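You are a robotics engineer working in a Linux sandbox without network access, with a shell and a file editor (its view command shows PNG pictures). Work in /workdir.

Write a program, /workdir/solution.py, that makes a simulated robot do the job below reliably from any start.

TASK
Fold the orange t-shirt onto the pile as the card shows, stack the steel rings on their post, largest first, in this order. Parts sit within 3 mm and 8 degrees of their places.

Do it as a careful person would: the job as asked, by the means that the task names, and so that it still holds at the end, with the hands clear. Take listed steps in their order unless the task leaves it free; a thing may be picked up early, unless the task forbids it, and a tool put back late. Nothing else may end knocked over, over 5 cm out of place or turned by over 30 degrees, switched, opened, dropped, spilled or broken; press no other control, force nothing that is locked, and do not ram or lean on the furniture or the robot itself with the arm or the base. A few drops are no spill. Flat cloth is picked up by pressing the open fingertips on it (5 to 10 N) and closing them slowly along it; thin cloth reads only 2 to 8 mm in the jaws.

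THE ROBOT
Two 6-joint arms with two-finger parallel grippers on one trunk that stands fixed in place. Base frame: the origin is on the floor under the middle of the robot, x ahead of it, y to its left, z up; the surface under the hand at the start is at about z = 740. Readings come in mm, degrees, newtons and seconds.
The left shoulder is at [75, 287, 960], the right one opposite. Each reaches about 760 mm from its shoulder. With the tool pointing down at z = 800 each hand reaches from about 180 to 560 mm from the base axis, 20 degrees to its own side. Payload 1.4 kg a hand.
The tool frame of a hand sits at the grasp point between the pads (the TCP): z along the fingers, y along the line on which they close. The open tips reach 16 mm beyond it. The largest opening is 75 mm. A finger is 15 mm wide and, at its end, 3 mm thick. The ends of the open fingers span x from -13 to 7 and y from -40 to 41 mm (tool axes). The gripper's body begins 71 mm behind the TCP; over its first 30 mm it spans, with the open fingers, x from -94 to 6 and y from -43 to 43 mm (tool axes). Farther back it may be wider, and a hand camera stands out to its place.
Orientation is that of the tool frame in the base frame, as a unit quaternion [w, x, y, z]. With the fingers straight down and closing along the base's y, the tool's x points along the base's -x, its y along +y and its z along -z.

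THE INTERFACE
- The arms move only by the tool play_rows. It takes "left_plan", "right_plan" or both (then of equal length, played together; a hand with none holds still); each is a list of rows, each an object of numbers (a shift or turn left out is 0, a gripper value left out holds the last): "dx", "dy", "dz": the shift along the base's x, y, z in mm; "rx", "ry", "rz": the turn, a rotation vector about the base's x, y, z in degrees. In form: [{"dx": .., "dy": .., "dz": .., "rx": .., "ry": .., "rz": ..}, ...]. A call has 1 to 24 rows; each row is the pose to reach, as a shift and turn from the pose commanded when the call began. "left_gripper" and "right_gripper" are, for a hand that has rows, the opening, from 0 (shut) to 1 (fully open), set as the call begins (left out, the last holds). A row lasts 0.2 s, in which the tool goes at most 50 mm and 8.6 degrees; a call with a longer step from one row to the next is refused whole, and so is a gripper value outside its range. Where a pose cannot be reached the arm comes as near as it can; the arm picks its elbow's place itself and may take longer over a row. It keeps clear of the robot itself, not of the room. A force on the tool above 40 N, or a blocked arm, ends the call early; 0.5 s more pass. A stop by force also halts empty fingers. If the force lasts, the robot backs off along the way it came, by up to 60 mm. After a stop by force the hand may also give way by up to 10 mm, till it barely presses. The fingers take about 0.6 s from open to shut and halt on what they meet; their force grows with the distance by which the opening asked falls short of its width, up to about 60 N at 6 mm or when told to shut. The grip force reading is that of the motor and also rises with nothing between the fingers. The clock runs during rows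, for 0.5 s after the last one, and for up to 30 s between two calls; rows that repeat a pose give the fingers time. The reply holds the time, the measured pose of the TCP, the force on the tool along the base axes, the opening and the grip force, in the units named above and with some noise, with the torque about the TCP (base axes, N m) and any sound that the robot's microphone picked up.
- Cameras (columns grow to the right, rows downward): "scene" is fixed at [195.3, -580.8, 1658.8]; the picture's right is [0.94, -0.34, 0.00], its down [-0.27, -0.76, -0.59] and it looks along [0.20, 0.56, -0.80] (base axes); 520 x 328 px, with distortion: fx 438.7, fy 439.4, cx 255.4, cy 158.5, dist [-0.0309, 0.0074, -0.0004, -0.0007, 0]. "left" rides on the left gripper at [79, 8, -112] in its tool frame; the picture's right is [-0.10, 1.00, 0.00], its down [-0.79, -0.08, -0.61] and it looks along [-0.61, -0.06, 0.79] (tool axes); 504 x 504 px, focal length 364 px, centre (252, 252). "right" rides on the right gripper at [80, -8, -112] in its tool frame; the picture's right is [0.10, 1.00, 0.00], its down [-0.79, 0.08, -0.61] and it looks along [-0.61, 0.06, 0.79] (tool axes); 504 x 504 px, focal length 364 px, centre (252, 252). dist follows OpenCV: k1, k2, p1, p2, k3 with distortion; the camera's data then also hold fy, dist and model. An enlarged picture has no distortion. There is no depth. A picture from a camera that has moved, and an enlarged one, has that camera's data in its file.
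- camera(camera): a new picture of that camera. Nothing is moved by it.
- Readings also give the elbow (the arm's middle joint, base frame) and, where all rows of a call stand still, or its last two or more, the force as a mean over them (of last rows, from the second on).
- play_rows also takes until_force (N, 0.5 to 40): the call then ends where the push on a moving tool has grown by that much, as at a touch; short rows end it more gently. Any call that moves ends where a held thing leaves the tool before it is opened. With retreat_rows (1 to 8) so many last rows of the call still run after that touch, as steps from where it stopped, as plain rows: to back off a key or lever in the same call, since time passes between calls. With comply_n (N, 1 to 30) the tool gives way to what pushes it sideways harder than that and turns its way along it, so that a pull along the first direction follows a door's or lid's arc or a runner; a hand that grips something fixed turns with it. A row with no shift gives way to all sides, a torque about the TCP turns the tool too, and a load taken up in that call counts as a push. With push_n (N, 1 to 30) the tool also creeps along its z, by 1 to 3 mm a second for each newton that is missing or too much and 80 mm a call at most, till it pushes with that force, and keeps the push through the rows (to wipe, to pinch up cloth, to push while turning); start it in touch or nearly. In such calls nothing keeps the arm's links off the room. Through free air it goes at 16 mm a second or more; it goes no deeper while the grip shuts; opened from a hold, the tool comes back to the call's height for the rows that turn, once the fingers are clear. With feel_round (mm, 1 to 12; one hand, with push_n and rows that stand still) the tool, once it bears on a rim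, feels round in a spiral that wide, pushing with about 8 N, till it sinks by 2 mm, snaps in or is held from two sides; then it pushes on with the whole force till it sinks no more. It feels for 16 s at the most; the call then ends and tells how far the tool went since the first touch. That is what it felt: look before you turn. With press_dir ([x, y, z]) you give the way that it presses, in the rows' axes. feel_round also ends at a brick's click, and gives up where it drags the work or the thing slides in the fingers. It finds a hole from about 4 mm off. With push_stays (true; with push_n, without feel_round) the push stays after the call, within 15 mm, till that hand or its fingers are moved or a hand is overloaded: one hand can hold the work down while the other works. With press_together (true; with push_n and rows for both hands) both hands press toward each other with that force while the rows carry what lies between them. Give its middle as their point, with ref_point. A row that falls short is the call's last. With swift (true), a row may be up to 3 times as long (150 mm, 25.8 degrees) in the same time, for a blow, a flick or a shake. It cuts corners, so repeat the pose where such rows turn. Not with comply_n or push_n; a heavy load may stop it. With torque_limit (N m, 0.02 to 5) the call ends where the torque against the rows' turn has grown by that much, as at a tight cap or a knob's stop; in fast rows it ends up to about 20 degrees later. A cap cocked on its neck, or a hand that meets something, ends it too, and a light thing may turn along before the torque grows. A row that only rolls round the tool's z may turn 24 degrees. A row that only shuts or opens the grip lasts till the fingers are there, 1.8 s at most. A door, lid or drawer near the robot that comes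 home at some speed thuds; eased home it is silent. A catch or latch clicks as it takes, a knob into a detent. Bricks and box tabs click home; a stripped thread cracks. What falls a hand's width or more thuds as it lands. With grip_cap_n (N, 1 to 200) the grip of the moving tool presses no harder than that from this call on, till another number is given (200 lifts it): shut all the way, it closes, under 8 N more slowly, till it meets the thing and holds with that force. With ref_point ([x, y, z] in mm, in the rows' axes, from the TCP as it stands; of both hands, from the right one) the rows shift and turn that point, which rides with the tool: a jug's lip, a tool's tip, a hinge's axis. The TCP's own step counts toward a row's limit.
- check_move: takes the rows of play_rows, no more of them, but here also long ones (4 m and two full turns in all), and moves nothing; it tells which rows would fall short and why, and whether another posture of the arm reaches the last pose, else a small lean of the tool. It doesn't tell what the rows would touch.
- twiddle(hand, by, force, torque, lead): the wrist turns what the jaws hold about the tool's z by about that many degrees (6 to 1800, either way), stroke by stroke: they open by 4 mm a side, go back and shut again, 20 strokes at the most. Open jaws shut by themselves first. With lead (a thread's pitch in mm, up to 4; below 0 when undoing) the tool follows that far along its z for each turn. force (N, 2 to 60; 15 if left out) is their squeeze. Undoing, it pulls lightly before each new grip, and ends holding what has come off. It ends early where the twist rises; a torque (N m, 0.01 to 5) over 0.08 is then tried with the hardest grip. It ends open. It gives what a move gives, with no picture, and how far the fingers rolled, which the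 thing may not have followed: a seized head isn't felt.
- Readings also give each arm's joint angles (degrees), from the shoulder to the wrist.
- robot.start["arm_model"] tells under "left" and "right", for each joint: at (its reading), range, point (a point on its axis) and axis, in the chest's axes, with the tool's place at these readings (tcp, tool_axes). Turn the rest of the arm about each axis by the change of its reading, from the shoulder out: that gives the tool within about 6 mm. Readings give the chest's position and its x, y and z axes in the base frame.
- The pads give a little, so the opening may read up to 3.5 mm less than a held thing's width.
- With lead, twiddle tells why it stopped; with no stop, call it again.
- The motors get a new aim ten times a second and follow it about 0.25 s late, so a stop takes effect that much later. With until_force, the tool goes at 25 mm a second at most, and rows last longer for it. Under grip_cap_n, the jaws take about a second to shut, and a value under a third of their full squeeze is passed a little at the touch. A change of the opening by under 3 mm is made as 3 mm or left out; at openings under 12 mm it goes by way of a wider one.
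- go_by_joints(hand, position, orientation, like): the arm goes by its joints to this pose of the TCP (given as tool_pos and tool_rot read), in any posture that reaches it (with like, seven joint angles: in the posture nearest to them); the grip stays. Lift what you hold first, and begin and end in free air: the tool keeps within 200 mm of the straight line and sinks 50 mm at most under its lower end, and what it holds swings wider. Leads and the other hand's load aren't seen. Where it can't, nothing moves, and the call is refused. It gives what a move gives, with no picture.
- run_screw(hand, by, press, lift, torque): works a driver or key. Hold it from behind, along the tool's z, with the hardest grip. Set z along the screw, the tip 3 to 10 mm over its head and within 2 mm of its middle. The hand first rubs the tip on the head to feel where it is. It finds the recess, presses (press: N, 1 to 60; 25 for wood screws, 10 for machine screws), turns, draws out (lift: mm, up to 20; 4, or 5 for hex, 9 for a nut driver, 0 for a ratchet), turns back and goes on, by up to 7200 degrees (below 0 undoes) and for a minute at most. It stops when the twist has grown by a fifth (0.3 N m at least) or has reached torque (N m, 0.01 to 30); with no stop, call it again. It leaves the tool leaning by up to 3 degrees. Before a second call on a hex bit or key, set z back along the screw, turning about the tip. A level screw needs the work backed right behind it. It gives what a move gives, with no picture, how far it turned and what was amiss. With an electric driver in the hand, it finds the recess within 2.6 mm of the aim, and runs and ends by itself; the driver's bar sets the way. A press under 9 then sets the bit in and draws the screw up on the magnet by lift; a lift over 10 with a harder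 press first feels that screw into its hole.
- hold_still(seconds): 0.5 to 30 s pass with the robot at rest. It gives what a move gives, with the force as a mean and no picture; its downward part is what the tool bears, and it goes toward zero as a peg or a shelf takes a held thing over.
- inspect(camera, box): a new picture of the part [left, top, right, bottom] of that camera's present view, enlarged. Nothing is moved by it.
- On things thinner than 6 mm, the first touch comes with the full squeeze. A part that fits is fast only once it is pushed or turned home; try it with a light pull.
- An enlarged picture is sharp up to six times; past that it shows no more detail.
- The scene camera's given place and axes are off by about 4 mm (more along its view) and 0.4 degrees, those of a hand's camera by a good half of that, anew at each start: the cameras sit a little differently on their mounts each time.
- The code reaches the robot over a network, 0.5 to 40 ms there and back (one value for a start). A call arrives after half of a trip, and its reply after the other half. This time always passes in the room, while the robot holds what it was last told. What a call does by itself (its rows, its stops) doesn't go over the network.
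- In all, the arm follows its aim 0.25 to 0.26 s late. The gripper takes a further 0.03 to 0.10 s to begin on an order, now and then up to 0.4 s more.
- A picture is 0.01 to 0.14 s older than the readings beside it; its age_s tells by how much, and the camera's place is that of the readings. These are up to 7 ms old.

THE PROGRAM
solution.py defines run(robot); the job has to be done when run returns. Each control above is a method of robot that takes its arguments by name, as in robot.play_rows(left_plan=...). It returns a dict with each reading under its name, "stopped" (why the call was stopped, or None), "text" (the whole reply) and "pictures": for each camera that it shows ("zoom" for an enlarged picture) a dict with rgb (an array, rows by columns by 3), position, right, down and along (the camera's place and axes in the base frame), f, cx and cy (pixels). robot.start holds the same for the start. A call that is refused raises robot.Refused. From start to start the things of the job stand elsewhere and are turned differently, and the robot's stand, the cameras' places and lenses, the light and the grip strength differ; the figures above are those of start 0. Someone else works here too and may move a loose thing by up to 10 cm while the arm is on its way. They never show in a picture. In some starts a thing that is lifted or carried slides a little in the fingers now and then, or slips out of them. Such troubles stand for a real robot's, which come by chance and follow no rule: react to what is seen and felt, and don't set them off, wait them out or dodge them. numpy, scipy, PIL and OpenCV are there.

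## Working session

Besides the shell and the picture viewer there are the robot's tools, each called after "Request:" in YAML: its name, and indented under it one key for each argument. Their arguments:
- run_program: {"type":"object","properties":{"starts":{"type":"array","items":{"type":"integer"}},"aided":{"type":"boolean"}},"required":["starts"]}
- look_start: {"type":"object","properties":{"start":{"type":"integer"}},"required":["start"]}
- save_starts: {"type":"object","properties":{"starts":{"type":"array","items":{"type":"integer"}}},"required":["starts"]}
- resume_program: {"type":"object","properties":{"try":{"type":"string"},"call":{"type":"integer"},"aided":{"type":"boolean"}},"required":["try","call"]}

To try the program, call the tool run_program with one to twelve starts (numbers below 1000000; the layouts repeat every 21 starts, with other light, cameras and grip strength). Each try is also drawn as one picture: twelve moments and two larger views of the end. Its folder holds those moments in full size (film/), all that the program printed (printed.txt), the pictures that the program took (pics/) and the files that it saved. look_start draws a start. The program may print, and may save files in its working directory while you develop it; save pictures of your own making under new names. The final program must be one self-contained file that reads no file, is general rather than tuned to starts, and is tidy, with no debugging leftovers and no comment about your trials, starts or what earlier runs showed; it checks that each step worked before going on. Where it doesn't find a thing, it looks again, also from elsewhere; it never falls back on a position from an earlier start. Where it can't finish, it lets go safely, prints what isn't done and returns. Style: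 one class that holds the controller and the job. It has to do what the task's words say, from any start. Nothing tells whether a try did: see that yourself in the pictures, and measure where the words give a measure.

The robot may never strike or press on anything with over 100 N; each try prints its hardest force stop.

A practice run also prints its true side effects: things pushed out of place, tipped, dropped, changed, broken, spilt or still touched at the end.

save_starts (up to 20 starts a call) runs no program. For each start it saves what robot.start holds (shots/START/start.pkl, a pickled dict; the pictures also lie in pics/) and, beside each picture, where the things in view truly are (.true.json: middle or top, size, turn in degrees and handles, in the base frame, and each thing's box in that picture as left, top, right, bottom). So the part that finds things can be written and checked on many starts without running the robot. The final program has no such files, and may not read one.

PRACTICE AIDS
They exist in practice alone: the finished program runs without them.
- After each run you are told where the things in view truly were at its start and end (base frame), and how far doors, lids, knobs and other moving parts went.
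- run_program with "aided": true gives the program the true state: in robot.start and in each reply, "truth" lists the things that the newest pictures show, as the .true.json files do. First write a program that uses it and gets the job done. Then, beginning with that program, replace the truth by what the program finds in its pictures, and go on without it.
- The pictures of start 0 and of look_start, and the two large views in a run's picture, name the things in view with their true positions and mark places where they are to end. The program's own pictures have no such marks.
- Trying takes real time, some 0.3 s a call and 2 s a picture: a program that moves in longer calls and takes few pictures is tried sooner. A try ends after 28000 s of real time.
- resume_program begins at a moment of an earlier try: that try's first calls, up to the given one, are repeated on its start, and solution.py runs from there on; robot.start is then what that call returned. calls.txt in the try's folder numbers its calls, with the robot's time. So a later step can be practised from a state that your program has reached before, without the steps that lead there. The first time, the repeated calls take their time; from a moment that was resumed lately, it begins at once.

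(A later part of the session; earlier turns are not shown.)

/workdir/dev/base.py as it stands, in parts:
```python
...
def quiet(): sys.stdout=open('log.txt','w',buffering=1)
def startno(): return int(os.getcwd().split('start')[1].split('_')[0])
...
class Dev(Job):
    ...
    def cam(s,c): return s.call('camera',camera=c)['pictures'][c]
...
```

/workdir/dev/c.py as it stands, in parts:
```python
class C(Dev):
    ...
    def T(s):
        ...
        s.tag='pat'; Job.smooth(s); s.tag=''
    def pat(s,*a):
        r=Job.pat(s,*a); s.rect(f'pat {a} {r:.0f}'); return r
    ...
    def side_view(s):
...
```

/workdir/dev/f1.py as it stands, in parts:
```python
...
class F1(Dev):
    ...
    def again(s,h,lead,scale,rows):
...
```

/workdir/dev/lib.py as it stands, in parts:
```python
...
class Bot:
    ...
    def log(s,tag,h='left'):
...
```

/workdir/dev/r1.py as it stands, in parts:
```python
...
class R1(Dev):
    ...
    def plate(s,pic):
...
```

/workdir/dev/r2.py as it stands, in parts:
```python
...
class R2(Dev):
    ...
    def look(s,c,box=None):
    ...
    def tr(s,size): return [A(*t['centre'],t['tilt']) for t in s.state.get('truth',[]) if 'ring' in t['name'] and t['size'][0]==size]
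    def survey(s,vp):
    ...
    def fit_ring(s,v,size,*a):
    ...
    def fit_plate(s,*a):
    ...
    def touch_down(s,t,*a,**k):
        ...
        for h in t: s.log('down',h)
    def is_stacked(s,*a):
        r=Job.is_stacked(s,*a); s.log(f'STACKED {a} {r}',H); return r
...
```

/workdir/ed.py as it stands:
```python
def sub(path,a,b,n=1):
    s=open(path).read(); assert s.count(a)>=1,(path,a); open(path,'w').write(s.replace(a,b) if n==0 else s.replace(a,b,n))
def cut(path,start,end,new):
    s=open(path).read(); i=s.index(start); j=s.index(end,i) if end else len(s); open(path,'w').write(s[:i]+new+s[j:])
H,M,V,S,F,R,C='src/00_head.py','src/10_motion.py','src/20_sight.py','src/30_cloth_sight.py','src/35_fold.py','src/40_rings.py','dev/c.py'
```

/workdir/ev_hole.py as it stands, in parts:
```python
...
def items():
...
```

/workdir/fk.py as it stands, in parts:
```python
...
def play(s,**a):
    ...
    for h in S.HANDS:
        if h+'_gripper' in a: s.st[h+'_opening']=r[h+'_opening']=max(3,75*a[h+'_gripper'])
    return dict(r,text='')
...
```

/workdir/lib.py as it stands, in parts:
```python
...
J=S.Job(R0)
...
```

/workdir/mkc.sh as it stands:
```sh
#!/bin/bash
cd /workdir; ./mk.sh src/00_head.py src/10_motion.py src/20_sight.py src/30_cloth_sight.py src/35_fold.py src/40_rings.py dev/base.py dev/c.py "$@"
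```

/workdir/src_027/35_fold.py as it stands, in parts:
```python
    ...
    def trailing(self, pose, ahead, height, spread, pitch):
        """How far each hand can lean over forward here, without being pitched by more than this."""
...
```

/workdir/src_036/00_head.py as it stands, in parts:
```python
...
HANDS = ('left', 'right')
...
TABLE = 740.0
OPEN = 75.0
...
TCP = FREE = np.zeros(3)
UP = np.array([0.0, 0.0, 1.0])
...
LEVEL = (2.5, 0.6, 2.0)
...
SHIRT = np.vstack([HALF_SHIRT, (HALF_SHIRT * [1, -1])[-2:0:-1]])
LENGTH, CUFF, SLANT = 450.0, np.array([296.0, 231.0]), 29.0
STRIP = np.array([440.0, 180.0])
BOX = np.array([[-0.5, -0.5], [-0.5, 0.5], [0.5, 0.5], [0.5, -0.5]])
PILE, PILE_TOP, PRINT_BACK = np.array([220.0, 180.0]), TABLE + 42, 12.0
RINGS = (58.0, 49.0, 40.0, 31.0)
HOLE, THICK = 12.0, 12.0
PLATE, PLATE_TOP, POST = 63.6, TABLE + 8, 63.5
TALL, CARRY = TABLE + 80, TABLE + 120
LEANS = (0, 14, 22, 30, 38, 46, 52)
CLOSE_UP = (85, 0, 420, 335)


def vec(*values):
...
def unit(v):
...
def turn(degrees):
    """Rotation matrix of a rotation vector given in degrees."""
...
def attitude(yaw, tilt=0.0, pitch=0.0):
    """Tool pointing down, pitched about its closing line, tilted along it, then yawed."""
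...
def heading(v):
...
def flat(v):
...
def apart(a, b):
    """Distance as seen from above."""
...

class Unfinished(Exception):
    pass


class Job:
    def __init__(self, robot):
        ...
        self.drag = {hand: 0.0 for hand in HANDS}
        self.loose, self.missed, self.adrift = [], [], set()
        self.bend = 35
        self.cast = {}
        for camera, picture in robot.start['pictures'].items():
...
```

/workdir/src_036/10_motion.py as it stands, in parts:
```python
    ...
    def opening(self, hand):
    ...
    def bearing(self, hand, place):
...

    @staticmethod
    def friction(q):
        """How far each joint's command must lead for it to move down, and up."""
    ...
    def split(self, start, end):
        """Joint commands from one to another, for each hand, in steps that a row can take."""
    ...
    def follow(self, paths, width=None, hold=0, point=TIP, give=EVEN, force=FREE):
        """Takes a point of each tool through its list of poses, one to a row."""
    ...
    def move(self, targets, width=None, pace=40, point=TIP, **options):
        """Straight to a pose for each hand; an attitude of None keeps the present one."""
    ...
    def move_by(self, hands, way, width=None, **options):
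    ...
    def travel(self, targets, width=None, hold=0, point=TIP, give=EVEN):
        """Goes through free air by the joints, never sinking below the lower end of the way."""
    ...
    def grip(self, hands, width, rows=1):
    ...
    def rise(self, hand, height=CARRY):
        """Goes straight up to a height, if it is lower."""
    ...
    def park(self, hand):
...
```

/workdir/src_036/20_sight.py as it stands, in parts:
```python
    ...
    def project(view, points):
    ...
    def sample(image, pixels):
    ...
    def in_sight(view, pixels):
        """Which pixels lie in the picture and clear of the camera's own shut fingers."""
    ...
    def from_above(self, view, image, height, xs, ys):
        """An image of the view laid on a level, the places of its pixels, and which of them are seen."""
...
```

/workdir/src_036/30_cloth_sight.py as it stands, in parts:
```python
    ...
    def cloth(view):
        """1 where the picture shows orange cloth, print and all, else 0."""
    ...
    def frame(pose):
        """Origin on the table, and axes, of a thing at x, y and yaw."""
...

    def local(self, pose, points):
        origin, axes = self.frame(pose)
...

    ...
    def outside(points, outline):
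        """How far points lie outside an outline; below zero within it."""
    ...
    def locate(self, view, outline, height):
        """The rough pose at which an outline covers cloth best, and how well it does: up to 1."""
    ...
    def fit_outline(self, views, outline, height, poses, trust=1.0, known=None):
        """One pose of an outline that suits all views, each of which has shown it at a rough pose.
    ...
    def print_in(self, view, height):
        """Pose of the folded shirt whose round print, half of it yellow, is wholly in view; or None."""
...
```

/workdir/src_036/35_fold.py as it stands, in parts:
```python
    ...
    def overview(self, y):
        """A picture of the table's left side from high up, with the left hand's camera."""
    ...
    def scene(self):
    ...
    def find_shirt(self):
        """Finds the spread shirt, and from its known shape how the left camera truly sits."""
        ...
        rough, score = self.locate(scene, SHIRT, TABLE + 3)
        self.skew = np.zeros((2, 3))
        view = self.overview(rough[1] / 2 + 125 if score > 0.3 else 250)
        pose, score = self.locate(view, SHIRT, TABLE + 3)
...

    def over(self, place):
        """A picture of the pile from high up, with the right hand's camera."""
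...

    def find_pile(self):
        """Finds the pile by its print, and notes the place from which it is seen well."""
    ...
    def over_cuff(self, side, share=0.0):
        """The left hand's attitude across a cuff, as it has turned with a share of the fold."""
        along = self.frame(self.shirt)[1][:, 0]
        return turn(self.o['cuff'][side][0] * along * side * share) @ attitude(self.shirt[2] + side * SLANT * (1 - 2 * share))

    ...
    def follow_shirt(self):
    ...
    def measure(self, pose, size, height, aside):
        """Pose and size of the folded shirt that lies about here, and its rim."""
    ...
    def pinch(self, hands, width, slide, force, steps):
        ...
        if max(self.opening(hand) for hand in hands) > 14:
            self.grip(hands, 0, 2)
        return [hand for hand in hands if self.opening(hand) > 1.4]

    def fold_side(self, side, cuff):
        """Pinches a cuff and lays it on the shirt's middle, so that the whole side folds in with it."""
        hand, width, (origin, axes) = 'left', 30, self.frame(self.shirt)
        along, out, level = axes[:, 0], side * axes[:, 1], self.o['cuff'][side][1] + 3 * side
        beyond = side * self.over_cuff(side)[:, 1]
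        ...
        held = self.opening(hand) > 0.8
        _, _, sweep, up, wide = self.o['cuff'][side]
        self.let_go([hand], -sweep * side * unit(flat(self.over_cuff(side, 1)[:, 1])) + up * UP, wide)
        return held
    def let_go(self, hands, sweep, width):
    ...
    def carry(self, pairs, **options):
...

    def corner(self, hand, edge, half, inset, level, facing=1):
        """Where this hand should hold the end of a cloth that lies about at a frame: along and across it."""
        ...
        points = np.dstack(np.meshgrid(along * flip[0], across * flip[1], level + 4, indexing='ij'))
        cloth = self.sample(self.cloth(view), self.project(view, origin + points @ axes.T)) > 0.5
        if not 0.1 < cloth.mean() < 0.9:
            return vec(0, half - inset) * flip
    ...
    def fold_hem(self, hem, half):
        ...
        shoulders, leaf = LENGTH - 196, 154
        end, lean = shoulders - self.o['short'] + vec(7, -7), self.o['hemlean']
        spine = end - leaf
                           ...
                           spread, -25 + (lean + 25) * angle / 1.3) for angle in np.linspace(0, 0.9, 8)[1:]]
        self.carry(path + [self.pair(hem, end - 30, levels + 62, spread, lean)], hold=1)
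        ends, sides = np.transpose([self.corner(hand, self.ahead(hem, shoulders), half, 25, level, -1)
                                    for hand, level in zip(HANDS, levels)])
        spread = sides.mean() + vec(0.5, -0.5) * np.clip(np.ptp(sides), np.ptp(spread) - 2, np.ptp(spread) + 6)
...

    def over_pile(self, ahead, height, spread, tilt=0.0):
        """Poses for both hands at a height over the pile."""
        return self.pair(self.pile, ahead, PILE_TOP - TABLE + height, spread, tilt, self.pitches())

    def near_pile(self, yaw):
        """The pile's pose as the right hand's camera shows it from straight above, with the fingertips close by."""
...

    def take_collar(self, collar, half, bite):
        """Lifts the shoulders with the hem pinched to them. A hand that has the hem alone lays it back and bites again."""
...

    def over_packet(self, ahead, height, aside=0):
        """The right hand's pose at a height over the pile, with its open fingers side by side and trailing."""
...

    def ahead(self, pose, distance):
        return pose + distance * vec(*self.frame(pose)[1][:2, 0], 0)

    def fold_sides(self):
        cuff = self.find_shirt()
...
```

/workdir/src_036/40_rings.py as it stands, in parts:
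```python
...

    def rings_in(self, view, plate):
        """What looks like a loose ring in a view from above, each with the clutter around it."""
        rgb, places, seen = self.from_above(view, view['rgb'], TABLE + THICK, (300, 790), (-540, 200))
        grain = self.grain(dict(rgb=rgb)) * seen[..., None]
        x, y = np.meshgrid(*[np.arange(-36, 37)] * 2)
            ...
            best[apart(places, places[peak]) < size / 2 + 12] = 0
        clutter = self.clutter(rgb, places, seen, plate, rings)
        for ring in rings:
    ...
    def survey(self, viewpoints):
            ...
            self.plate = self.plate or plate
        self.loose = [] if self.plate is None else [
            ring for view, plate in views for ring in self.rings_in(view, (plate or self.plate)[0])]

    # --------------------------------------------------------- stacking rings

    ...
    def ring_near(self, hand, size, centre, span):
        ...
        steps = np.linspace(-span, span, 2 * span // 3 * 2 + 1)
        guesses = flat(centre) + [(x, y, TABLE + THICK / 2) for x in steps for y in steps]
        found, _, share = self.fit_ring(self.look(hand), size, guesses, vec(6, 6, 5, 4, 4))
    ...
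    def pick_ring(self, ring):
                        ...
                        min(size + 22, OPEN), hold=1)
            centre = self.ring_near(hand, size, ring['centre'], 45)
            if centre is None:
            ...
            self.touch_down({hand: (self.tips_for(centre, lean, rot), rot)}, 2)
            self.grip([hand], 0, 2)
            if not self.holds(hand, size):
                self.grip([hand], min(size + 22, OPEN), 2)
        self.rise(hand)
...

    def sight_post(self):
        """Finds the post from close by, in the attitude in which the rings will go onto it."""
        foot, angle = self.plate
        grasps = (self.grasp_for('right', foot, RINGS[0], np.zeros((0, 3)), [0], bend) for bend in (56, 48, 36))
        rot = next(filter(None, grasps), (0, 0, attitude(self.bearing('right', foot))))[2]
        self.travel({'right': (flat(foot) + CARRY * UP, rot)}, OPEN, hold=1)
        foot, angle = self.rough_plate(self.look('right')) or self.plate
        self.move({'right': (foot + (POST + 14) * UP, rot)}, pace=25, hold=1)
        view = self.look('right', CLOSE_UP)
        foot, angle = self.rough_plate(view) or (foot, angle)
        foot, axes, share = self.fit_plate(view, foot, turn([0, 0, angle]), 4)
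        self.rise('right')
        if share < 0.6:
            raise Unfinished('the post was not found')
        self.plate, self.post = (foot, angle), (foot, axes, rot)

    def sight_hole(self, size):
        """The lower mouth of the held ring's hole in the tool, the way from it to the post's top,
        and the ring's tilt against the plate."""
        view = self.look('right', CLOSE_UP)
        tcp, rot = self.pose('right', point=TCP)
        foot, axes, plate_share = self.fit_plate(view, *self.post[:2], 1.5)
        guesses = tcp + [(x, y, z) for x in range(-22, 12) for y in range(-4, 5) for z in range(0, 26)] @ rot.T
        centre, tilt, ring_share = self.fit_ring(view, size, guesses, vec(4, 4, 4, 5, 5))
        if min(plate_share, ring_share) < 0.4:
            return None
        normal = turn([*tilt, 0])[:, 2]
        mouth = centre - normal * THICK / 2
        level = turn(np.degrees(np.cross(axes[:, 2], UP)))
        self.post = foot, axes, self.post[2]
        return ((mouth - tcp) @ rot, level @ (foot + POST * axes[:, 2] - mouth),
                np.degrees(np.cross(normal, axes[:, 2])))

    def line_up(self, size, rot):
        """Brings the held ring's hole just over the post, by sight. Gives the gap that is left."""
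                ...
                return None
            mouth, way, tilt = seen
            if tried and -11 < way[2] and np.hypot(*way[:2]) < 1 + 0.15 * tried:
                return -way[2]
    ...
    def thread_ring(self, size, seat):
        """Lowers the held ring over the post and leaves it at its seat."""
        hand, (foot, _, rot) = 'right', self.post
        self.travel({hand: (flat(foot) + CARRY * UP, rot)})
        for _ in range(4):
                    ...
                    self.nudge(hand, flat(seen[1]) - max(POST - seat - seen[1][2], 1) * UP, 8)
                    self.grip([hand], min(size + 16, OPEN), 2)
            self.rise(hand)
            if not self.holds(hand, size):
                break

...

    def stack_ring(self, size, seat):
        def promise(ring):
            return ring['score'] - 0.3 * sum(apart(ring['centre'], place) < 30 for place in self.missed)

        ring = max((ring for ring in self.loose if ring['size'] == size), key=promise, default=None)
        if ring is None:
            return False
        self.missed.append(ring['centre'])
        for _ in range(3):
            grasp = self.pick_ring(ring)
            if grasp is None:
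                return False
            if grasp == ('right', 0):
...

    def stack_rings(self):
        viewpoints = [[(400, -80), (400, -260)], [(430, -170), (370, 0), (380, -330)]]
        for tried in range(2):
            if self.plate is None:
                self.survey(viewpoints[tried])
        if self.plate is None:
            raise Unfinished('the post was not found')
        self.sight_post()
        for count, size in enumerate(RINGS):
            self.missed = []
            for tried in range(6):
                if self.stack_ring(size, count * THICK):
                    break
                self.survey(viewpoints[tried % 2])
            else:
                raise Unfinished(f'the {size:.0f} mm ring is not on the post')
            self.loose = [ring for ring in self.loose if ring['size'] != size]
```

```bash
cd /workdir; python3 - <<'E'
from lib import *
for d in sorted(glob.glob('runs/03[56]_start*')):
    L=open(d+'/log.txt').read()
    e=re.search(r'pile2.*true \[(.*?)\] err \[(.*?)\] (\S+)',L); tp=vec(*e[1].split())
    v=pickle.load(open(glob.glob(d+'/v*scene.pkl')[0],'rb')); v['rgb']=np.float32(v['rgb'])
    p=J.print_in(v,PILE_TOP)
    print(d[-4:],v['rgb'].shape,None if p is None else (J.local(tp,J.ahead(p,12)),round(p[2]-tp[2],1)),'hand',e[2],e[3])
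cv2.imwrite('pics/m.png',v['rgb'][...,::-1])
E
```

```text
2524 (327, 520, 3) (array([-0.3, 12.7]), np.float64(-2.3)) hand -2.5  6.9 -1.4
2548 (327, 520, 3) None hand -1.6 10.  3.2
2572 (327, 520, 3) (array([ 3.3, -0.1]), np.float64(-0.1)) hand -5.6  4.7 0.3
2595 (327, 520, 3) None hand -8.3  9.3 -0.1
2618 (327, 520, 3) None hand -3.1  4.3 -3.3
2640 (327, 520, 3) None hand -1.2 -2.1 -1.3
2662 (327, 520, 3) (array([-4.1,  3.8]), np.float64(-3.3)) hand -3.3  1.2 -2.7
2685 (327, 520, 3) (array([ -5.2, -10. ]), np.float64(0.4)) hand  2.1 -8.6 -1.8
2707 (327, 520, 3) None hand -0.9  3.7 3.4
2720 (327, 520, 3) None hand -0.5  2.9 2.0
2735 (327, 520, 3) (array([-1.3,  2.5]), np.float64(0.4)) hand 1.2 0.1 1.1
2751 (327, 520, 3) None hand -5.7 -0.7 -4.6
2773 (327, 520, 3) (array([-19.8,  -6.4]), np.float64(-45.8)) hand -5.9  8.9 0.1
2795 (327, 520, 3) None hand  1.8 -1.7 2.5
2817 (327, 520, 3) (array([-1.4,  3.2]), np.float64(0.0)) hand -4.4 -5.7 -2.9
2841 (327, 520, 3) (array([ 6.1, 14.2]), np.float64(-2.0)) hand  1.2 -3.5 0.3
2864 (327, 520, 3) (array([ 1.9, -4. ]), np.float64(-0.6)) hand -1.6  3.  -0.6
2886 (327, 520, 3) (array([ 0.3, 20. ]), np.float64(-2.7)) hand -2.1  2.1 -3.9
2911 (327, 520, 3) None hand -2.2  3.7 1.0
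2936 (327, 520, 3) (array([-5. ,  6.8]), np.float64(1.4)) hand -0.6  5.2 2.2
2959 (327, 520, 3) None hand -2.6  2.  3.0
2972 (327, 520, 3) (array([ -1.3, -13.8]), np.float64(0.4)) hand -2.2  3.5 2.2
2986 (327, 520, 3) (array([  2.5, -13. ]), np.float64(-0.8)) hand -2.4  5.7 -1.6
3010 (327, 520, 3) (array([0.8, 1.6]), np.float64(1.0)) hand -1.8  9.1 3.5[ WARN:0@3.428] global loadsave.cpp:1063 imwrite_ Unsupported depth image for selected encoder is fallbacked to CV_8U.
```

```bash
cd /workdir; python3 - <<'E'
from lib import *
for d in sorted(glob.glob('runs/03[456]_start*')):
    L=open(d+'/log.txt').read()
    if 'RESULT' not in L: continue
    f=[f for f in sorted(glob.glob(d+'/v*_right.pkl'))][-1]
    v=pickle.load(open(f,'rb')); v['rgb']=np.float32(v['rgb']); pile=v['pile']
    if v['pivot'][2]<950: print('?',f); continue
    p=J.print_in(v,PILE_TOP+20)
    cl,pl,seen=J.from_above(v,J.cloth(v),PILE_TOP+10,(120,560,3),(-480,120,3))
    P=J.local(pile,pl[(cl>.5)&seen])
    if p is not None: P2=J.local(vec(*p[:2],pile[2]),pl[(cl>.5)&seen])
    print(d[5:8],d[-4:],None if p is None else (J.local(pile,J.ahead(p,12)),round(float(p[2]-pile[2]),1)),np.percentile(P,(.5,99.5),axis=0).T.ravel(),'out',int((J.outside(P,BOX*PILE)>50).sum()*9))
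E
```

```text
034 2268 (array([-9.7,  8.7]), -7.8) [-136.6  126.4  -80.6  103.9] out 0
034 2290 (array([-2.9, -7.9]), -5.2) [-90.9 125.3 -98.9  81. ] out 0
034 2312 (array([-11.3,  11.1]), 6.0) [-129.1   92.3  -84.2   92.9] out 0
034 2334 None [-114.9  112.7 -107.3  102.2] out 0
034 2357 (array([-25.8,   9.3]), -5.3) [-132.   113.9  -86.1  103.7] out 0
034 2379 (array([-16.2,  12.6]), 1.4) [-144.3  105.1  -78.3   98.7] out 0
034 2402 (array([-26.9,  -4.6]), -1.1) [-111.7  115.9  -96.4   84.2] out 0
034 2424 None [-142.9   89.1 -133.8   70.7] out 18
034 2447 (array([-15.9, -11. ]), 5.1) [-138.   113.6  -96.1   72.3] out 0
034 2470 (array([-6.5, -5. ]), 3.2) [-146.6  105.4  -91.2   84.6] out 0
034 2495 (array([-14.8, -16.9]), -1.9) [-109.7  100.2 -104.5   76.7] out 0
035 2524 (array([16.9, -9.5]), 3.7) [-92.4 132.2 -96.7  81.3] out 0
035 2548 (array([14.4,  6.4]), 5.1) [-128.6  123.6 -100.8   90.3] out 0
035 2572 (array([20. , 21.1]), 2.4) [-126.5  141.   -81.5  107.3] out 0
035 2595 (array([ 9.7, 11.9]), -6.4) [-125.7  153.1  -87.2  107.8] out 0
035 2618 (array([ -0.1, -24.7]), -3.8) [-104.9  136.3 -116.2   72. ] out 0
035 2640 (array([9.8, 1.7]), 5.4) [-139.5  124.2  -89.2   92.8] out 0
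035 2662 (array([11.1,  6.9]), 3.1) [-105.7  127.4  -82.5   98.3] out 0
035 2685 (array([-0.4, -4.5]), 1.4) [-122.6   96.1  -93.4   85.6] out 0
035 2707 (array([ 4.8, -6. ]), 1.6) [-107.3  112.5 -101.7   78.1] out 0
035 2720 (array([ 1.7, -5.2]), -0.2) [-147.6  107.   -88.8   82.5] out 0
035 2735 (array([ 3.9, -6.1]), 0.2) [-138.   126.3  -85.7   81.4] out 0
035 2751 (array([21.6,  9.7]), -0.8) [-126.5  126.9  -80.2   99.9] out 0
036 2773 (array([12.1, 12.5]), -6.0) [-93.4 130.6 -91.3  96. ] out 0
036 2795 (array([-17.3,  -2.5]), 2.6) [-152.8   78.9  -89.4   96.7] out 0
036 2817 (array([ 3.1, 27. ]), -1.0) [-111.   108.5  -68.6  117.8] out 0
036 2841 (array([ 3.6, -0.4]), 4.7) [-115.3  102.8  -89.7   88.2] out 0
036 2864 (array([13.8, -3.4]), 2.9) [-145.3  107.   -92.9   82.4] out 0
036 2886 (array([ 3.7, -5. ]), -0.6) [-137.3  104.4  -96.6   85.8] out 0
036 2911 (array([-6., -3.]), -6.6) [-106.7  124.7  -89.8   82.2] out 0
036 2936 (array([ 0.5, -7.4]), 2.2) [-111.3   98.8  -98.1   75.7] out 0
036 2959 (array([-7.8, -8.4]), 8.4) [-109.9   96.8 -106.5   79.5] out 0
036 2972 (array([  6.2, -13.6]), 4.4) [-114.5  103.2 -106.    74.6] out 0
036 2986 (array([ 9. , -4.1]), 4.1) [ -94.7  118.6 -101.4   85.5] out 0
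036 3010 (array([-2.1,  3.5]), -0.8) [-134.4  105.8 -100.    96.2] out 0
```

```bash
cd /workdir; grep -h "  box" runs/03[56]_start*/log.txt | sed 's/ends.*//' | python3 -c "
import sys,re,numpy as np
A=np.array([[float(x) for x in re.findall(r'\[(.*?)\]',l)[1].split()] for l in sys.stdin])
S=A[A[:,0]>330]; P=A[A[:,0]<=330]; print('strip',S.min(0),S.mean(0),S.max(0),'packet',P.min(0),P.mean(0),P.max(0))"
python3 - <<'E'
import sys; sys.path.insert(0,'/workdir')
from ed import *
# head
cut(H,'class Unfinished(Exception)','class Job:','')
sub(H,'PLATE, PLATE_TOP, POST = 63.6, TABLE + 8, 63.5','PLATE, PLATE_TOP, POST = 63.6, TABLE + 8, 64.3')
sub(H,"        self.loose, self.missed, self.adrift = [], [], set()\n        self.bend = 35\n","        self.loose, self.missed, self.adrift, self.taken_at = [], [], set(), {}\n        self.bend, self.drift = 52, FREE\n")
for f in (F,R): sub(f,'Unfinished(','RuntimeError(',0)
# shirt finding
cut(F,"        self.skew = np.zeros((2, 3))\n","    def over(self, place)",'''        for y in (rough[1] / 2 + 125 if score > 0.3 else 250, 200, 300):
            self.skew = np.zeros((2, 3))
            view = self.overview(y)
            pose, score = self.locate(view, SHIRT, TABLE + 3)
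            if score < 0.4:
                continue
            views = [view, scene] if apart(pose, rough) < 60 else [view]
            self.shirt, self.skew = self.fit_outline(views, SHIRT, TABLE + 3, [pose, rough])
            left, right = self.cuff(1), self.cuff(-1)
            if left is not None and right is not None and abs(apart(left, right) - 2 * CUFF[1]) < 30:
                pose = self.ahead(vec(*(left + right)[:2] / 2, heading(left - right) - 90), -CUFF[0])
                self.shirt, self.skew = self.fit_outline([view], SHIRT, TABLE + 3, [self.shirt], known=pose)
                return right
            self.rise('left')
        raise RuntimeError('the spread shirt was not found')

''')
sub(F,"""        along = self.frame(self.shirt)[1][:, 0]
        return turn(self.o['cuff'][side][0] * along * side * share) @ attitude(""","        return attitude(")
sub(F,"self.o['cuff'][side][1] + 3 * side","29 + 3 * side")
sub(F,"        _, _, sweep, up, wide = self.o['cuff'][side]\n","")
sub(F,"-sweep * side * unit(flat(self.over_cuff(side, 1)[:, 1])) + up * UP, wide)","-50 * side * self.over_cuff(side, 1)[:, 1] + 6 * UP, 26)")
sub(F,"""            self.grip(hands, 0, 2)
        return [hand""","""            self.grip(hands, 0, 2)
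        self.taken_at.update({hand: self.pose(hand) for hand in hands})
        return [hand""")
# corner
sub(F,"        cloth = self.sample(self.cloth(view), self.project(view, origin + points @ axes.T)) > 0.5\n",
"        pixels = self.project(view, origin + points @ axes.T)\n        cloth = (self.sample(self.cloth(view), pixels) > 0.5) & self.in_sight(dict(view, on_hand=False), pixels)\n")
sub(F,"self.o['hemlean']","-10")
sub(F,"""        self.carry(path + [self.pair(hem, end - 30, levels + 62, spread, lean)], hold=1)
""","""        self.carry(path + [self.pair(hem, end - 30, levels + 62, spread, lean)], hold=1)
        self.check_hold()
""")
sub(F,"    def corner(self,",'''    def check_hold(self):
        if min(self.opening(hand) for hand in HANDS) < 0.8:
            raise RuntimeError('the shirt has slipped out of the fingers')

    def corner(self,''')
cut(F,"    def over_pile(self","    def near_pile",'''    def over_pile(self, ahead, height, spread, tilt=0.0):
        """Poses for both hands at a height over the pile."""
        return self.pair(self.pile, ahead, PILE_TOP - TABLE + height, spread, tilt, self.pitches())

''')
cut(F,"    def take_collar(self","    def over_packet",'''    def take_collar(self, collar, half, bite, inside):
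        """Lifts the shoulders with the hem pinched to them. A hand that has only one of them bites again."""
        held, hands, inside = {}, HANDS, vec(inside, inside)
        for tried in range(3):
            held.update(self.take_edge(collar, half, 32, bite, 12 + 3 * tried, inside, 6, 0.5, hands))
            ends, sides, levels = np.transpose([held[hand] for hand in HANDS])
            self.carry([self.pair(collar, ends + 7 * k, levels + 6 + 22 * k, sides + (2, -2), -10) for k in (1, 2, 3)],
                       hold=1)
            hem_alone = np.array([self.left_behind(hand, collar) for hand in HANDS])
            thin = np.array([self.opening(hand) < (5.4, 5, 1)[tried] for hand in HANDS])
            hands = [hand for hand, again in zip(HANDS, hem_alone | thin) if again]
            if not hands:
                return ends + 21, sides + (2, -2)
            inside += np.where(hem_alone, -inside / 2, 16 * thin)
            self.carry([self.pair(collar, ends + 8 * hem_alone + 4 * k, levels + 14 + 18 * k, sides, -10)
                        for k in (2, 1, 0)])
            self.let_go(hands, FREE, 30)
        raise RuntimeError('the folded shirt could not be picked up')

    def turn_over(self, collar, length, half):
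        """Hangs the packet from its shoulders and draws it over the pile's near edge, which brings its front up."""
        bite, gap = self.o['bite'], 2 * length - 405
        inside = np.clip(gap + 33 - bite, 12, 34)
        ends, spread = self.take_collar(collar, half, bite, inside)
        hang, start, near, end, low = 248 + gap / 2 - bite - inside, 112, -132, self.o['end'], 26
        self.carry([self.pair(collar, ends + (start - ends) * share, 76 + (hang - 14) * share, spread, -10 - 10 * share)
                    for share in np.linspace(0, 1, 11)[1:]])
        spread = spread - spread.mean() + np.interp(self.pile[1], (-210, -175), (0, -6))
        here, there = self.ahead(collar, start), self.ahead(self.pile, near)
        self.carry([self.pair(here + (there - here) * share, 0, hang + 62, spread, -20 + 14 * share,
                              29 + (self.pitches() - 29) * share)
                    for share in (1 - np.cos(np.linspace(0, np.pi, 19)[1:])) / 2], hold=3)
        self.check_hold()
        top = hang - 24
        path = [self.over_pile(near, top + 44 * rest, spread, 3 - 9 * rest) for rest in (0.7, 0.4, 0.15, 0)]
        path += [self.over_pile(end + (near - end) * rest ** 1.4, low + (top - low) * rest ** 1.15, spread, 28 - 25 * rest)
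                 for rest in np.linspace(1, 0, 19)[1:]]
        self.carry(path)
        self.grip(HANDS, 36)
        self.carry([self.over_pile(end + self.o['sweep'] * share, low - 8 * min(2 * share, 1), spread, 28 - 14 * min(1.6 * share, 1))
                    for share in np.linspace(0, 1, 9)[1:]])
        self.let_go(HANDS, FREE, 36)

''')
cut(F,"    def over_packet",None,'''    def over_packet(self, ahead, height):
        """The right hand's pose at a height over the pile, with its open fingers side by side and trailing."""
        origin, axes = self.frame(self.pile)
        return origin + axes @ (ahead, 0, PILE_TOP - TABLE + height), attitude(self.pile[2], 0, -15)

    def pat(self, ahead):
        """Presses the packet flat at one place. Gives how high the fingertips were over the pile."""
        self.travel({'right': self.over_packet(ahead, 65)}, OPEN, give=LEVEL)
        self.touch_down({'right': self.over_packet(ahead, 20)}, 5, LEVEL)
        level = self.pose('right')[0][2] - PILE_TOP
        self.move({'right': self.over_packet(ahead, 65)}, pace=30, give=LEVEL)
        return level

    def stroke(self, level):
        """Strokes the collar down and out."""
        heights = (-15, 15, 60, 115, 130), (32, 20, 11, 7, 13)
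        path = [self.over_packet(ahead, level + np.interp(ahead, *heights)) for ahead in range(-15, 131, 12)]
        self.follow({'right': path + [self.over_packet(130, 65)]}, give=LEVEL)

    def smooth(self):
        self.park('left')
        self.stroke(np.clip(self.pat(-25), 0, 14))
        self.pat(65)
        self.pat(-88)

    def lies_on_pile(self):
        """Whether a print shows on top, about where the pile's own was and the same way round."""
        for aside in (0, 50):
            seen = self.print_in(self.over(self.pile + (-PRINT_BACK, aside, 0)), PILE_TOP + 20)
            if seen is not None and apart(seen, self.pile) < 70 and abs(seen[2] - self.pile[2]) < 30:
                return True
        return False

    def fold_sides(self):
        cuff = self.find_shirt()
        for side in (-1, 1):
            for _ in range(4):
                if cuff is not None and self.fold_side(side, cuff):
                    break
                cuff = self.cuff(side)
            else:
                raise RuntimeError('a sleeve could not be folded in')
            if side < 0:
                self.follow_shirt()
            cuff = None

    def fold_up(self):
        """Slides the strip to where both hands reach its hem, and folds it. Gives the packet's pose."""
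        strip, size, _ = self.measure(self.ahead(self.shirt, LENGTH / 2), STRIP, 5, 5)
        if size[1] > STRIP[1] + 90:
            raise RuntimeError('the sides have not stayed folded in')
        hem = self.ahead(strip, -size[0] / 2)
        way = vec(235 - hem[0], max(-75, min(140 - hem[1], 0)), 0)
        press = self.frame(self.ahead(hem, 228))[0]
        self.slide(press, press + way)
        strip, size, _ = self.measure(strip + way, STRIP, 5, 5)
        self.fold_hem(self.ahead(strip, -size[0] / 2), size[1] / 2)
        self.park('right')
        packet, size, _ = self.measure(strip, PILE, 10, 35)
        if size[0] > PILE[0] + 90:
            raise RuntimeError('the hem has not stayed folded up')
        return packet

    def swing_round(self, packet):
        """Spins the packet on the table till its collar faces the robot. Gives that end, its length and half width."""
        place, spin = vec(405, 200, TABLE), -194 - packet[2]
        for _ in range(3):
            self.slide(self.frame(packet)[0], place, spin, 10)
            packet, size, rim = self.measure(flat(place), PILE, 10, 35)
            spin = -1.15 * packet[2]
            if abs(packet[2]) < 12 and abs(packet[0] - 395) < 35:
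                break
        ends = np.percentile(self.local(packet, rim)[:, 0], (2, 95)) + (6, 0)
        return self.ahead(packet, ends[0]), ends[1] - ends[0], size[1] / 2

    def fold_shirt(self):
        self.find_pile()
        self.fold_sides()
        packet = self.swing_round(self.fold_up())
        self.sight_pile()
        self.turn_over(*packet)
        self.smooth()
        if not self.lies_on_pile():
            raise RuntimeError('the shirt does not lie print up on the pile')
''')
sub(S,"    def local(self, pose, points):",'''    def ahead(self, pose, distance):
        return pose + distance * vec(*self.frame(pose)[1][:2, 0], 0)

    def local(self, pose, points):''')
# rings
cut(R,"    def rings_in(self","        grain = ",'''    def rings_in(self, view, plate):
        """What looks like a loose ring in a view from above, and the clutter on the table."""
        rgb, places, seen = self.from_above(view, view['rgb'], TABLE + THICK, (300, 790), (-540, 200))
''')
cut(R,"        clutter = self.clutter(rgb","    @staticmethod\n    def clutter",'''        return rings, self.clutter(rgb, places, seen, plate, rings)

''')
cut(R,"        self.loose = [] if self.plate","    # --------------------------------------------------------- stacking",'''        found = [self.rings_in(view, (plate or self.plate)[0]) for view, plate in views] if self.plate else []
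        self.loose = []
        for (view, _), (rings, own) in zip(views, found):
            tall = np.vstack([clutter[clutter[:, 2] == TALL] for _, clutter in found])
            hidden = ~self.in_sight(view, self.project(view, tall * (1, 1, 0) + TABLE * UP))
            clutter = np.vstack([own, tall[hidden]])
            for ring in rings:
                others = apart(clutter, ring['centre']) > ring['size'] / 2 + 2
                self.loose.append(dict(ring, clutter=clutter[others] - flat(ring['centre'])))

''')
sub(R,"guesses = flat(centre) + [(x, y, TABLE + THICK / 2) for x in steps for y in steps]","guesses = centre + [(x, y, 0) for x in steps for y in steps]")
sub(R,"centre = self.ring_near(hand, size, ring['centre'], 45)","centre = self.ring_near(hand, size, flat(ring['centre']) + (TABLE + THICK / 2) * UP, 51)")
sub(R,"""            self.grip([hand], 0, 2)
            if not self.holds""","""            self.grip([hand], 0, 2)
            self.taken_at[hand] = self.pose(hand)
            if not self.holds""")
cut(R,"    def sight_post","    def line_up",'''    def sight_post(self):
        """Finds the post from close by, in the attitude in which the rings will go onto it."""
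        foot, angle = self.plate
        for _ in range(2):
            grasps = (self.grasp_for('right', foot, RINGS[0], np.zeros((0, 3)), [0], bend) for bend in (60, 54, 48, 36))
            rot = next(filter(None, grasps), (0, 0, attitude(self.bearing('right', foot))))[2]
            self.travel({'right': (flat(foot) + CARRY * UP, rot)}, OPEN, hold=1)
            foot, angle = self.rough_plate(self.look('right')) or (foot, angle)
        self.move({'right': (foot + (POST + 14) * UP, rot)}, pace=25, hold=1)
        view = self.look('right', CLOSE_UP)
        foot, angle = self.rough_plate(view) or (foot, angle)
        foot, axes, share = self.fit_plate(view, foot, turn([0, 0, angle]), 4)
        self.rise('right')
        self.plate, self.post = ((foot, angle), (foot, axes, rot)) if share > 0.6 else (None, None)

    def sight_hole(self, size):
        """The lower mouth of the held ring's hole in the tool, the way from it to the post's top,
        and the ring's tilt against the plate. A ring's bevel makes it seem farther off, the smaller it is."""
        view = self.look('right', CLOSE_UP)
        tcp, rot = self.pose('right', point=TCP)
        foot, axes, plate_share = self.fit_plate(view, *self.post[:2], 0.6)
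        guesses = tcp + [(x, y, z) for x in range(-22, 12) for y in range(-4, 5) for z in range(0, 26)] @ rot.T
        centre, tilt, ring_share = self.fit_ring(view, size, guesses, vec(4, 4, 4, 5, 5))
        if min(plate_share, ring_share) < 0.4:
            return None
        normal = turn([*tilt, 0])[:, 2]
        mouth = centre - normal * THICK / 2 + 0.095 * (RINGS[0] - size) * unit(view['eye'] - centre)
        level = turn(np.degrees(np.cross(axes[:, 2], UP)))
        self.post = foot, *self.post[1:]
        return ((mouth - tcp) @ rot, level @ (foot + POST * axes[:, 2] - mouth),
                np.degrees(np.cross(normal, axes[:, 2])))

''')
sub(R,"            mouth, way, tilt = seen\n","            mouth, way, tilt = seen[0], seen[1] - self.drift, seen[2]\n")
sub(R,"""                    self.grip([hand], min(size + 16, OPEN), 2)
""","""                    self.grip([hand], min(size + 16, OPEN), 2)
                elif seen is not None:
                    self.drift = 0.6 * self.drift - 0.4 * np.clip(flat(seen[1]), -4, 4)
""")
sub(R,'''"""Lowers the held ring over the post and leaves it at its seat."""''','''"""Lowers the held ring over the post and leaves it at its seat.

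        Where it lands on the post's top instead, the next try allows for the hand's drift on the way down."""''')
cut(R,"    def stack_ring(self","        self.missed.append",'''    def stack_ring(self, size, seat):
        """Tries to get the likeliest ring of this size onto the post."""
        def promise(ring):
            misses = sum(apart(ring['centre'], place) < 30 for place in self.missed)
            return ring['score'] - 0.3 * misses - 0.7 * (ring['size'] != size)

        likely = [ring for ring in self.loose if abs(ring['size'] - size) < 10 * (len(self.missed) > 1) + 1]
        if not likely:
            self.missed.append(FREE)
            return False
        ring = dict(max(likely, key=promise), size=size)
''')
cut(R,"    def stack_rings(self",None,'''    def stack_rings(self):
        self.bend = 35
        for tried in range(4):
            self.survey(VIEWPOINTS[tried % 2])
            if self.plate is not None:
                self.sight_post()
            if self.post is not None:
                break
        else:
            raise RuntimeError('the post was not found')
        for count, size in enumerate(RINGS):
            self.missed = []
            for tried in range(8):
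                if self.stack_ring(size, count * THICK):
                    break
                self.survey(VIEWPOINTS[tried % 2])
            else:
                raise RuntimeError(f'the {size:.0f} mm ring is not on the post')
            self.loose = [ring for ring in self.loose if ring['size'] != size]

    # ---------------------------------------------------------------- the job

    def withdraw(self):
        """Puts back whatever the hands still hold, and takes them clear."""
        laden = {hand: pose for hand, pose in self.taken_at.items()
                 if self.opening(hand) > 1.4 and self.state[hand + '_grip_force'] > 10}
        if laden:
            self.move_by(laden, 50 * UP, pace=25)
            self.travel({hand: (flat(place) + CARRY * UP, rot) for hand, (place, rot) in laden.items()})
            self.move({hand: (place + 25 * UP, rot) for hand, (place, rot) in laden.items()}, pace=25)
            self.touch_down(laden, 2)
            self.grip(laden, OPEN, 2)
        for hand in HANDS:
            self.rise(hand)
            self.park(hand)

    def run(self):
        steps = {'folding the shirt onto the pile': self.fold_shirt, 'stacking the rings': self.stack_rings}
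        try:
            for name, step in list(steps.items()):
                step()
                del steps[name]
        except (RuntimeError, ValueError, self.robot.Refused) as trouble:
            print(f'Not done: {" and ".join(steps)} ({trouble}).')
        self.withdraw()


def run(robot):
    Job(robot).run()
''')
sub(H,"CLOSE_UP = (85, 0, 420, 335)","CLOSE_UP = (85, 0, 420, 335)\nVIEWPOINTS = [(400, -80), (400, -260)], [(430, -170), (370, 0), (380, -330)]")
sub(C,"    def pat(s,*a):","    def lies_on_pile(s):\n        r=Job.lies_on_pile(s); print('ONPILE',r); s.side_view(); s.__class__=R2; return r\n    def pat(s,*a):")
E
cat > dev/c3.py <<'E'

import traceback
def run(robot):
    quiet(); b=C(robot); k=startno()//21%12
    b.o=[dict(short=76,bite=70,end=35,sweep=90),dict(short=88,bite=75,end=33,sweep=94),dict(short=98,bite=75,end=30,sweep=100)][k%3]; print(b.o)
    try:
        b.run()
    except Exception: print(traceback.format_exc())
    print('END',b.state['clock'],time.time()-b.t0)
E
sed -i '/^def run(robot):/,$d' dev/r2.py
python3 - <<'E'
import sys; sys.path.insert(0,'/workdir')
from ed import *
sub('dev/r2.py',"    def is_stacked","    def withdraw(s):\n        Job.withdraw(s); s.cam('scene'); print('RINGS',[s.tr(z) for z in RINGS])\n    def is_stacked")
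sub('dev/r2.py',"'TOP',","'drift',s.drift,'TOP',")
sub('fk.py',"max(3,75","max(7,75")
E
./mkc.sh dev/r2.py dev/c3.py; cat fake.py | head -60; for n in 0 25; do python3 fake.py $n /workdir/fk.py | tail -3; tail -n 12 /tmp/f_start$n/log.txt | cut -c1-200; done
```

```text
strip [393.5 165.1] [430.71041667 180.20833333] [440.  207.3] packet [207.5 159.8] [217.8755102  175.01020408] [227.5 191.1]
# kinematic stand-in, to catch coding errors before a real try
import pickle,json,glob,sys,os,importlib.util,numpy as np
n=int(sys.argv[1]); spec=importlib.util.spec_from_file_location('sol','/workdir/solution.py'); S=importlib.util.module_from_spec(spec); spec.loader.exec_module(S)
st=pickle.load(open(f'/workdir/shots/{n%21}/start.pkl','rb'))
th={}
for f in glob.glob(f'/workdir/shots/{n%21}/**/*.true.json',recursive=True):
    for t in json.load(open(f))['things']: th[(t['name'],t['centre'][2])]=t
st['truth']=list(th.values())
class R:
    start=st
    class Refused(Exception): pass
    def __init__(s): s.j=S.Job(s); s.st=dict(st); s.p={h:s.j.chain(h,s.j.joints(h))[:2] for h in S.HANDS}; s.q={h:s.j.joints(h) for h in S.HANDS}
    def play_rows(s,**a):
        for h in S.HANDS:
            if h+'_plan' in a:
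                p0,R0=s.p[h]; assert 1<=len(a[h+'_plan'])<=24
                for r in a[h+'_plan']:
                    p=p0+[r['dx'],r['dy'],r['dz']]; Rr=S.turn([r['rx'],r['ry'],r['rz']])@R0
                    assert np.linalg.norm(p-s.p[h][0])<50 and np.linalg.norm(S.turn_of(Rr@s.p[h][1].T))<8.6
                    s.p[h]=(p,Rr); s.q[h]=s.j.solve(h,p,Rr,s.q[h],np.zeros(3),(5,5,5))
                tip,rr=s.j.pose(h,s.q[h]); fl=743+abs(rr[2,1])*s.st[h+'_opening']/2
                if tip[2]<fl: p=p+[0,0,fl-tip[2]]; s.q[h]=s.j.solve(h,p,Rr,s.q[h],np.zeros(3),(5,5,5))
                s.st[h+'_joint angles']=np.insert(s.q[h],2,0).tolist(); s.st[h+'_tool_pos']=p.tolist(); s.st['clock']=round(s.st['clock']+.5+.2*len(a[h+'_plan']),1)
        return dict(s.st,stopped=None)
    def camera(s,camera): return dict(s.st,stopped=None)
d=f'/tmp/f_start{n}'; os.makedirs(d,exist_ok=True); os.chdir(d)
if hasattr(S,'FAKE'): S.FAKE()
if len(sys.argv)>2: exec(open(sys.argv[2]).read())
S.run(R())
  [233] down [6.0, 6.0] t=367.1 rt=30 | [ 214.3 -156.1  743.2] e[12.6 -1.   2.8] z[-0.2 -0. ] Fz0.2 o75.0
  pat (-88,) -39 top -34.0 [[-72, 639], [-87, 306], [256, 206], [276, 711]] neck [354, 455, 2]
RESULT rect [[-72, 639], [-87, 306], [256, 206], [276, 711]] own [[-87, 306, 2], [-72, 639, 2], [276, 711, 3], [256, 206, 3], [354, 455, 2]] top 8.0 pile [ 288. -175.    3.]
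  print [ 276.4 -153.5    3.3]
ONPILE True
survey None []
survey None []
survey None []
survey None []
Not done: stacking the rings (the post was not found).
RINGS [[array([ 538., -168.,  746.,    0.])], [array([569., -41., 746.,   0.])], [array([ 487., -257.,  746.,    0.])], [array([ 605., -239.,  746.,    0.])]]
END 406.3 33.146761655807495
  [212] down [6.0, 6.0] t=326.8 rt=26 | [ 214.3 -156.   743.2] e[12.6 -1.   2.8] z[-0.2 -0. ] Fz0.0 o75.0
  pat (-88,) -39 top -34.0 [[-108, 570], [-100, 237], [247, 159], [236, 664]] neck [329, 414, 2]
RESULT rect [[-108, 570], [-100, 237], [247, 159], [236, 664]] own [[-100, 237, 2], [-108, 570, 2], [236, 664, 3], [247, 159, 3], [329, 414, 2]] top 8.0 pile [ 341. -236.    3.]
  print [ 276.4 -153.9    3.2]
ONPILE True
survey None []
survey None []
survey None []
survey None []
Not done: stacking the rings (the post was not found).
RINGS [[array([ 530., -280.,  746.,    0.])], [array([ 640., -117.,  746.,    0.])], [array([ 604., -238.,  746.,    0.])], [array([ 541., -379.,  746.,    0.])]]
END 366.0 30.207948923110962
```

```bash
cd /workdir; cat > fk2.py <<'E'
exec(open('/workdir/fk.py').read())
import glob,pickle,sys
d='/workdir/runs/033_start2019/'
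L=open(d+'log.txt').read(); import re
k0=int(re.search(r'  ring v(\d+)',L)[1])
def V(k):
    v=pickle.load(open(glob.glob(d+f'v{k:03d}_*.pkl')[0],'rb')); v['rgb']=np.float32(v['rgb']); return v
seq=[k0-4,k0-3,k0-2,k0-2,k0-1]+list(range(k0,k0+40))
def look(s,c,box=None):
    k=seq.pop(0) if seq else k0-3; s.k=k; return V(k)
S.R2.look=look
S.R2.holds=lambda s,h,z: s.opening(h)<10
def fs(s): s.pile=S.vec(300,-141,0); s.__class__=S.R2
S.C.fold_shirt=fs
sr=S.Job.survey
def sv(s,vp):
    sr(s,vp)
    for r in s.loose: print(r['size'],r['centre'],s.best_grasp(r)[:2])
    if len(seq)<40: raise RuntimeError('x')
S.Job.survey=sv
E
python3 fake.py 3 /workdir/fk2.py | tail; cut -c1-200 /tmp/f_start3/log.txt | head -70
```

```text
{'short': 76, 'bite': 70, 'end': 35, 'sweep': 90}
PICK 58.0 [ 517. -170.  746.] right 0 -40
58.0 [ 517. -170.  746.] ('right', 0)
PICK 31.0 [ 462. -244.  746.] right 0 0
31.0 [ 462. -244.  746.] ('right', 0)
PICK 40.0 [ 609. -278.  746.] right 38 -60
40.0 [ 609. -278.  746.] ('right', 38)
PICK 58.0 [ 529. -165.  746.] right 0 -60
58.0 [ 529. -165.  746.] ('right', 0)
PICK 31.0 [ 473. -239.  746.] right 0 0
31.0 [ 473. -239.  746.] ('right', 0)
PICK 49.0 [555. -47. 746.] right 22 20
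49.0 [555. -47. 746.] ('right', 22)
survey (array([465.7, -86.7, 748. ]), 86.5914535522461) [(58, [517, -170], 1.19), (31, [462, -244], 1.19), (40, [609, -278], 1.06), (58, [529, -165], 1.24), (31, [473, -239], 1.23), (49, [555, -47], 1
  plate [478.8 -83.8 741.9] [ 2.2 -0.4] 0.94
PICK 58.0 [ 529. -165.  746.] right 0 -60
  ring v39 [ 536.1 -163.5  742. ] [2.7 4. ] 0.97 true [array([ 537., -164.,  746.,    0.])]
  ring v40 [ 539.  -165.5  739.8] [0.3 1.4] 0.8 true [array([ 537., -164.,  746.,    0.])]
[17] down t=29.3 rt=23 tip=[ 527.6 -170.5  743.6] err=[-10.6  -5.7   3.5] [-0.9 -0.4 -0.2] z=[0.01, -0.02, -1.0] F=[0.5, 0.2, 0.6] o=75.0
[19] picked ('right', 0) t=32.1 rt=23 tip=[ 543.8 -162.3  889.4] err=[ 5.6  2.5 29.4] [ 2.3 -7.9  0.1] z=[0.2, 0.06, -0.98] F=[0.5, 0.2, 0.6] o=7
  plate [478.2 -80.9 743.1] [ 2.3 -0.6] 0.57
  ring v41 [475.8 -84.3 815.5] [-0.6  2.6] 0.76 true [array([ 537., -164.,  746.,    0.])]
  HOLE mouth [-12.5   1.4   5.6] way [ 5.3  2.8 -2. ] tilt [ 1.2 -0.2 -0.1] miss [ -2.7  -8.4 -26.9] F [0.5, 0.2, 0.6] drift [0. 0. 0.] TOP [ 542.3 -161.2  738. ]
  plate [478.8 -83.9 743.5] [ 2.5 -0.4] 0.64
  ring v42 [479.1 -86.3 770.9] [-1.7 -0.7] 0.33 true [array([ 537., -164.,  746.,    0.])]
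  plate [479.3 -83.8 743.5] [ 2.4 -0.6] 0.62
  ring v43 [477.4 -85.6 805. ] [-0.8 -3.9] 0.54 true [array([ 537., -164.,  746.,    0.])]
  HOLE mouth [-3.  -6.7 17. ] way [3.8 1.4 8.9] tilt [1.4 6.3 0. ] miss [ -7.   -2.4 -27.1] F [0.5, 0.2, 0.6] drift [0. 0. 0.] TOP [ 540.8 -162.6  748.9]
  plate [477.5 -82.1 743. ] [ 2.4 -0.7] 0.8
  ring v44 [467.  -86.9 780.2] [-1.6  4. ] 0.39 true [array([ 537., -164.,  746.,    0.])]
  plate [475.8 -76.5 743.9] [ 2.2 -0.4] 0.26
  ring v45 [478.8 -69.7 832.8] [-1.5  5.4] 0.07 true [array([ 537., -164.,  746.,    0.])]
  plate [477.2 -77.8 745.4] [ 2.7 -0.2] 0.18
  ring v46 [467.1 -95.3 793.4] [3.4 2.3] 0.11 true [array([ 537., -164.,  746.,    0.])]
[36] down t=55.8 rt=29 tip=[394.5  19.  743.1] err=[-4.8 -4.3  3. ] [ 0.2  1.2 -0.3] z=[-0.02, 0.0, -1.0] F=[0.5, 0.2, 0.6] o=7
PICK 58.0 [400.  24. 746.] right 0 0
  ring v47 [417.5  33.6 742.1] [ 3.  -1.5] 0.53 true [array([ 537., -164.,  746.,    0.])]
PICK 58.0 [417.5  33.6 742.1] right 0 60
  ring v48 [420.2  39.1 739.4] [ 0.6 -1.8] 0.42 true [array([ 537., -164.,  746.,    0.])]
[40] picked None t=62.0 rt=31 tip=[423.1  35.2 859.8] err=[ 5.3  2.7 -0.2] [ 1.  -6.4  3.4] z=[0.13, 0.04, -0.99] F=[0.5, 0.2, 0.6] o=75.0
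Not done: stacking the rings (x).
RINGS [[array([ 537., -164.,  746.,    0.])], [array([558., -43., 746.,   0.])], [array([ 642., -273.,  746.,    0.])], [array([ 483., -242.,  746.,    0.])]]
END 70.5 42.150344133377075
```

```bash
cd /workdir; cp -r src src_037; ./mkc.sh dev/r2.py dev/c3.py; python3 -c "import ast;ast.parse(open('solution.py').read())"
```

```text
(no output)
```

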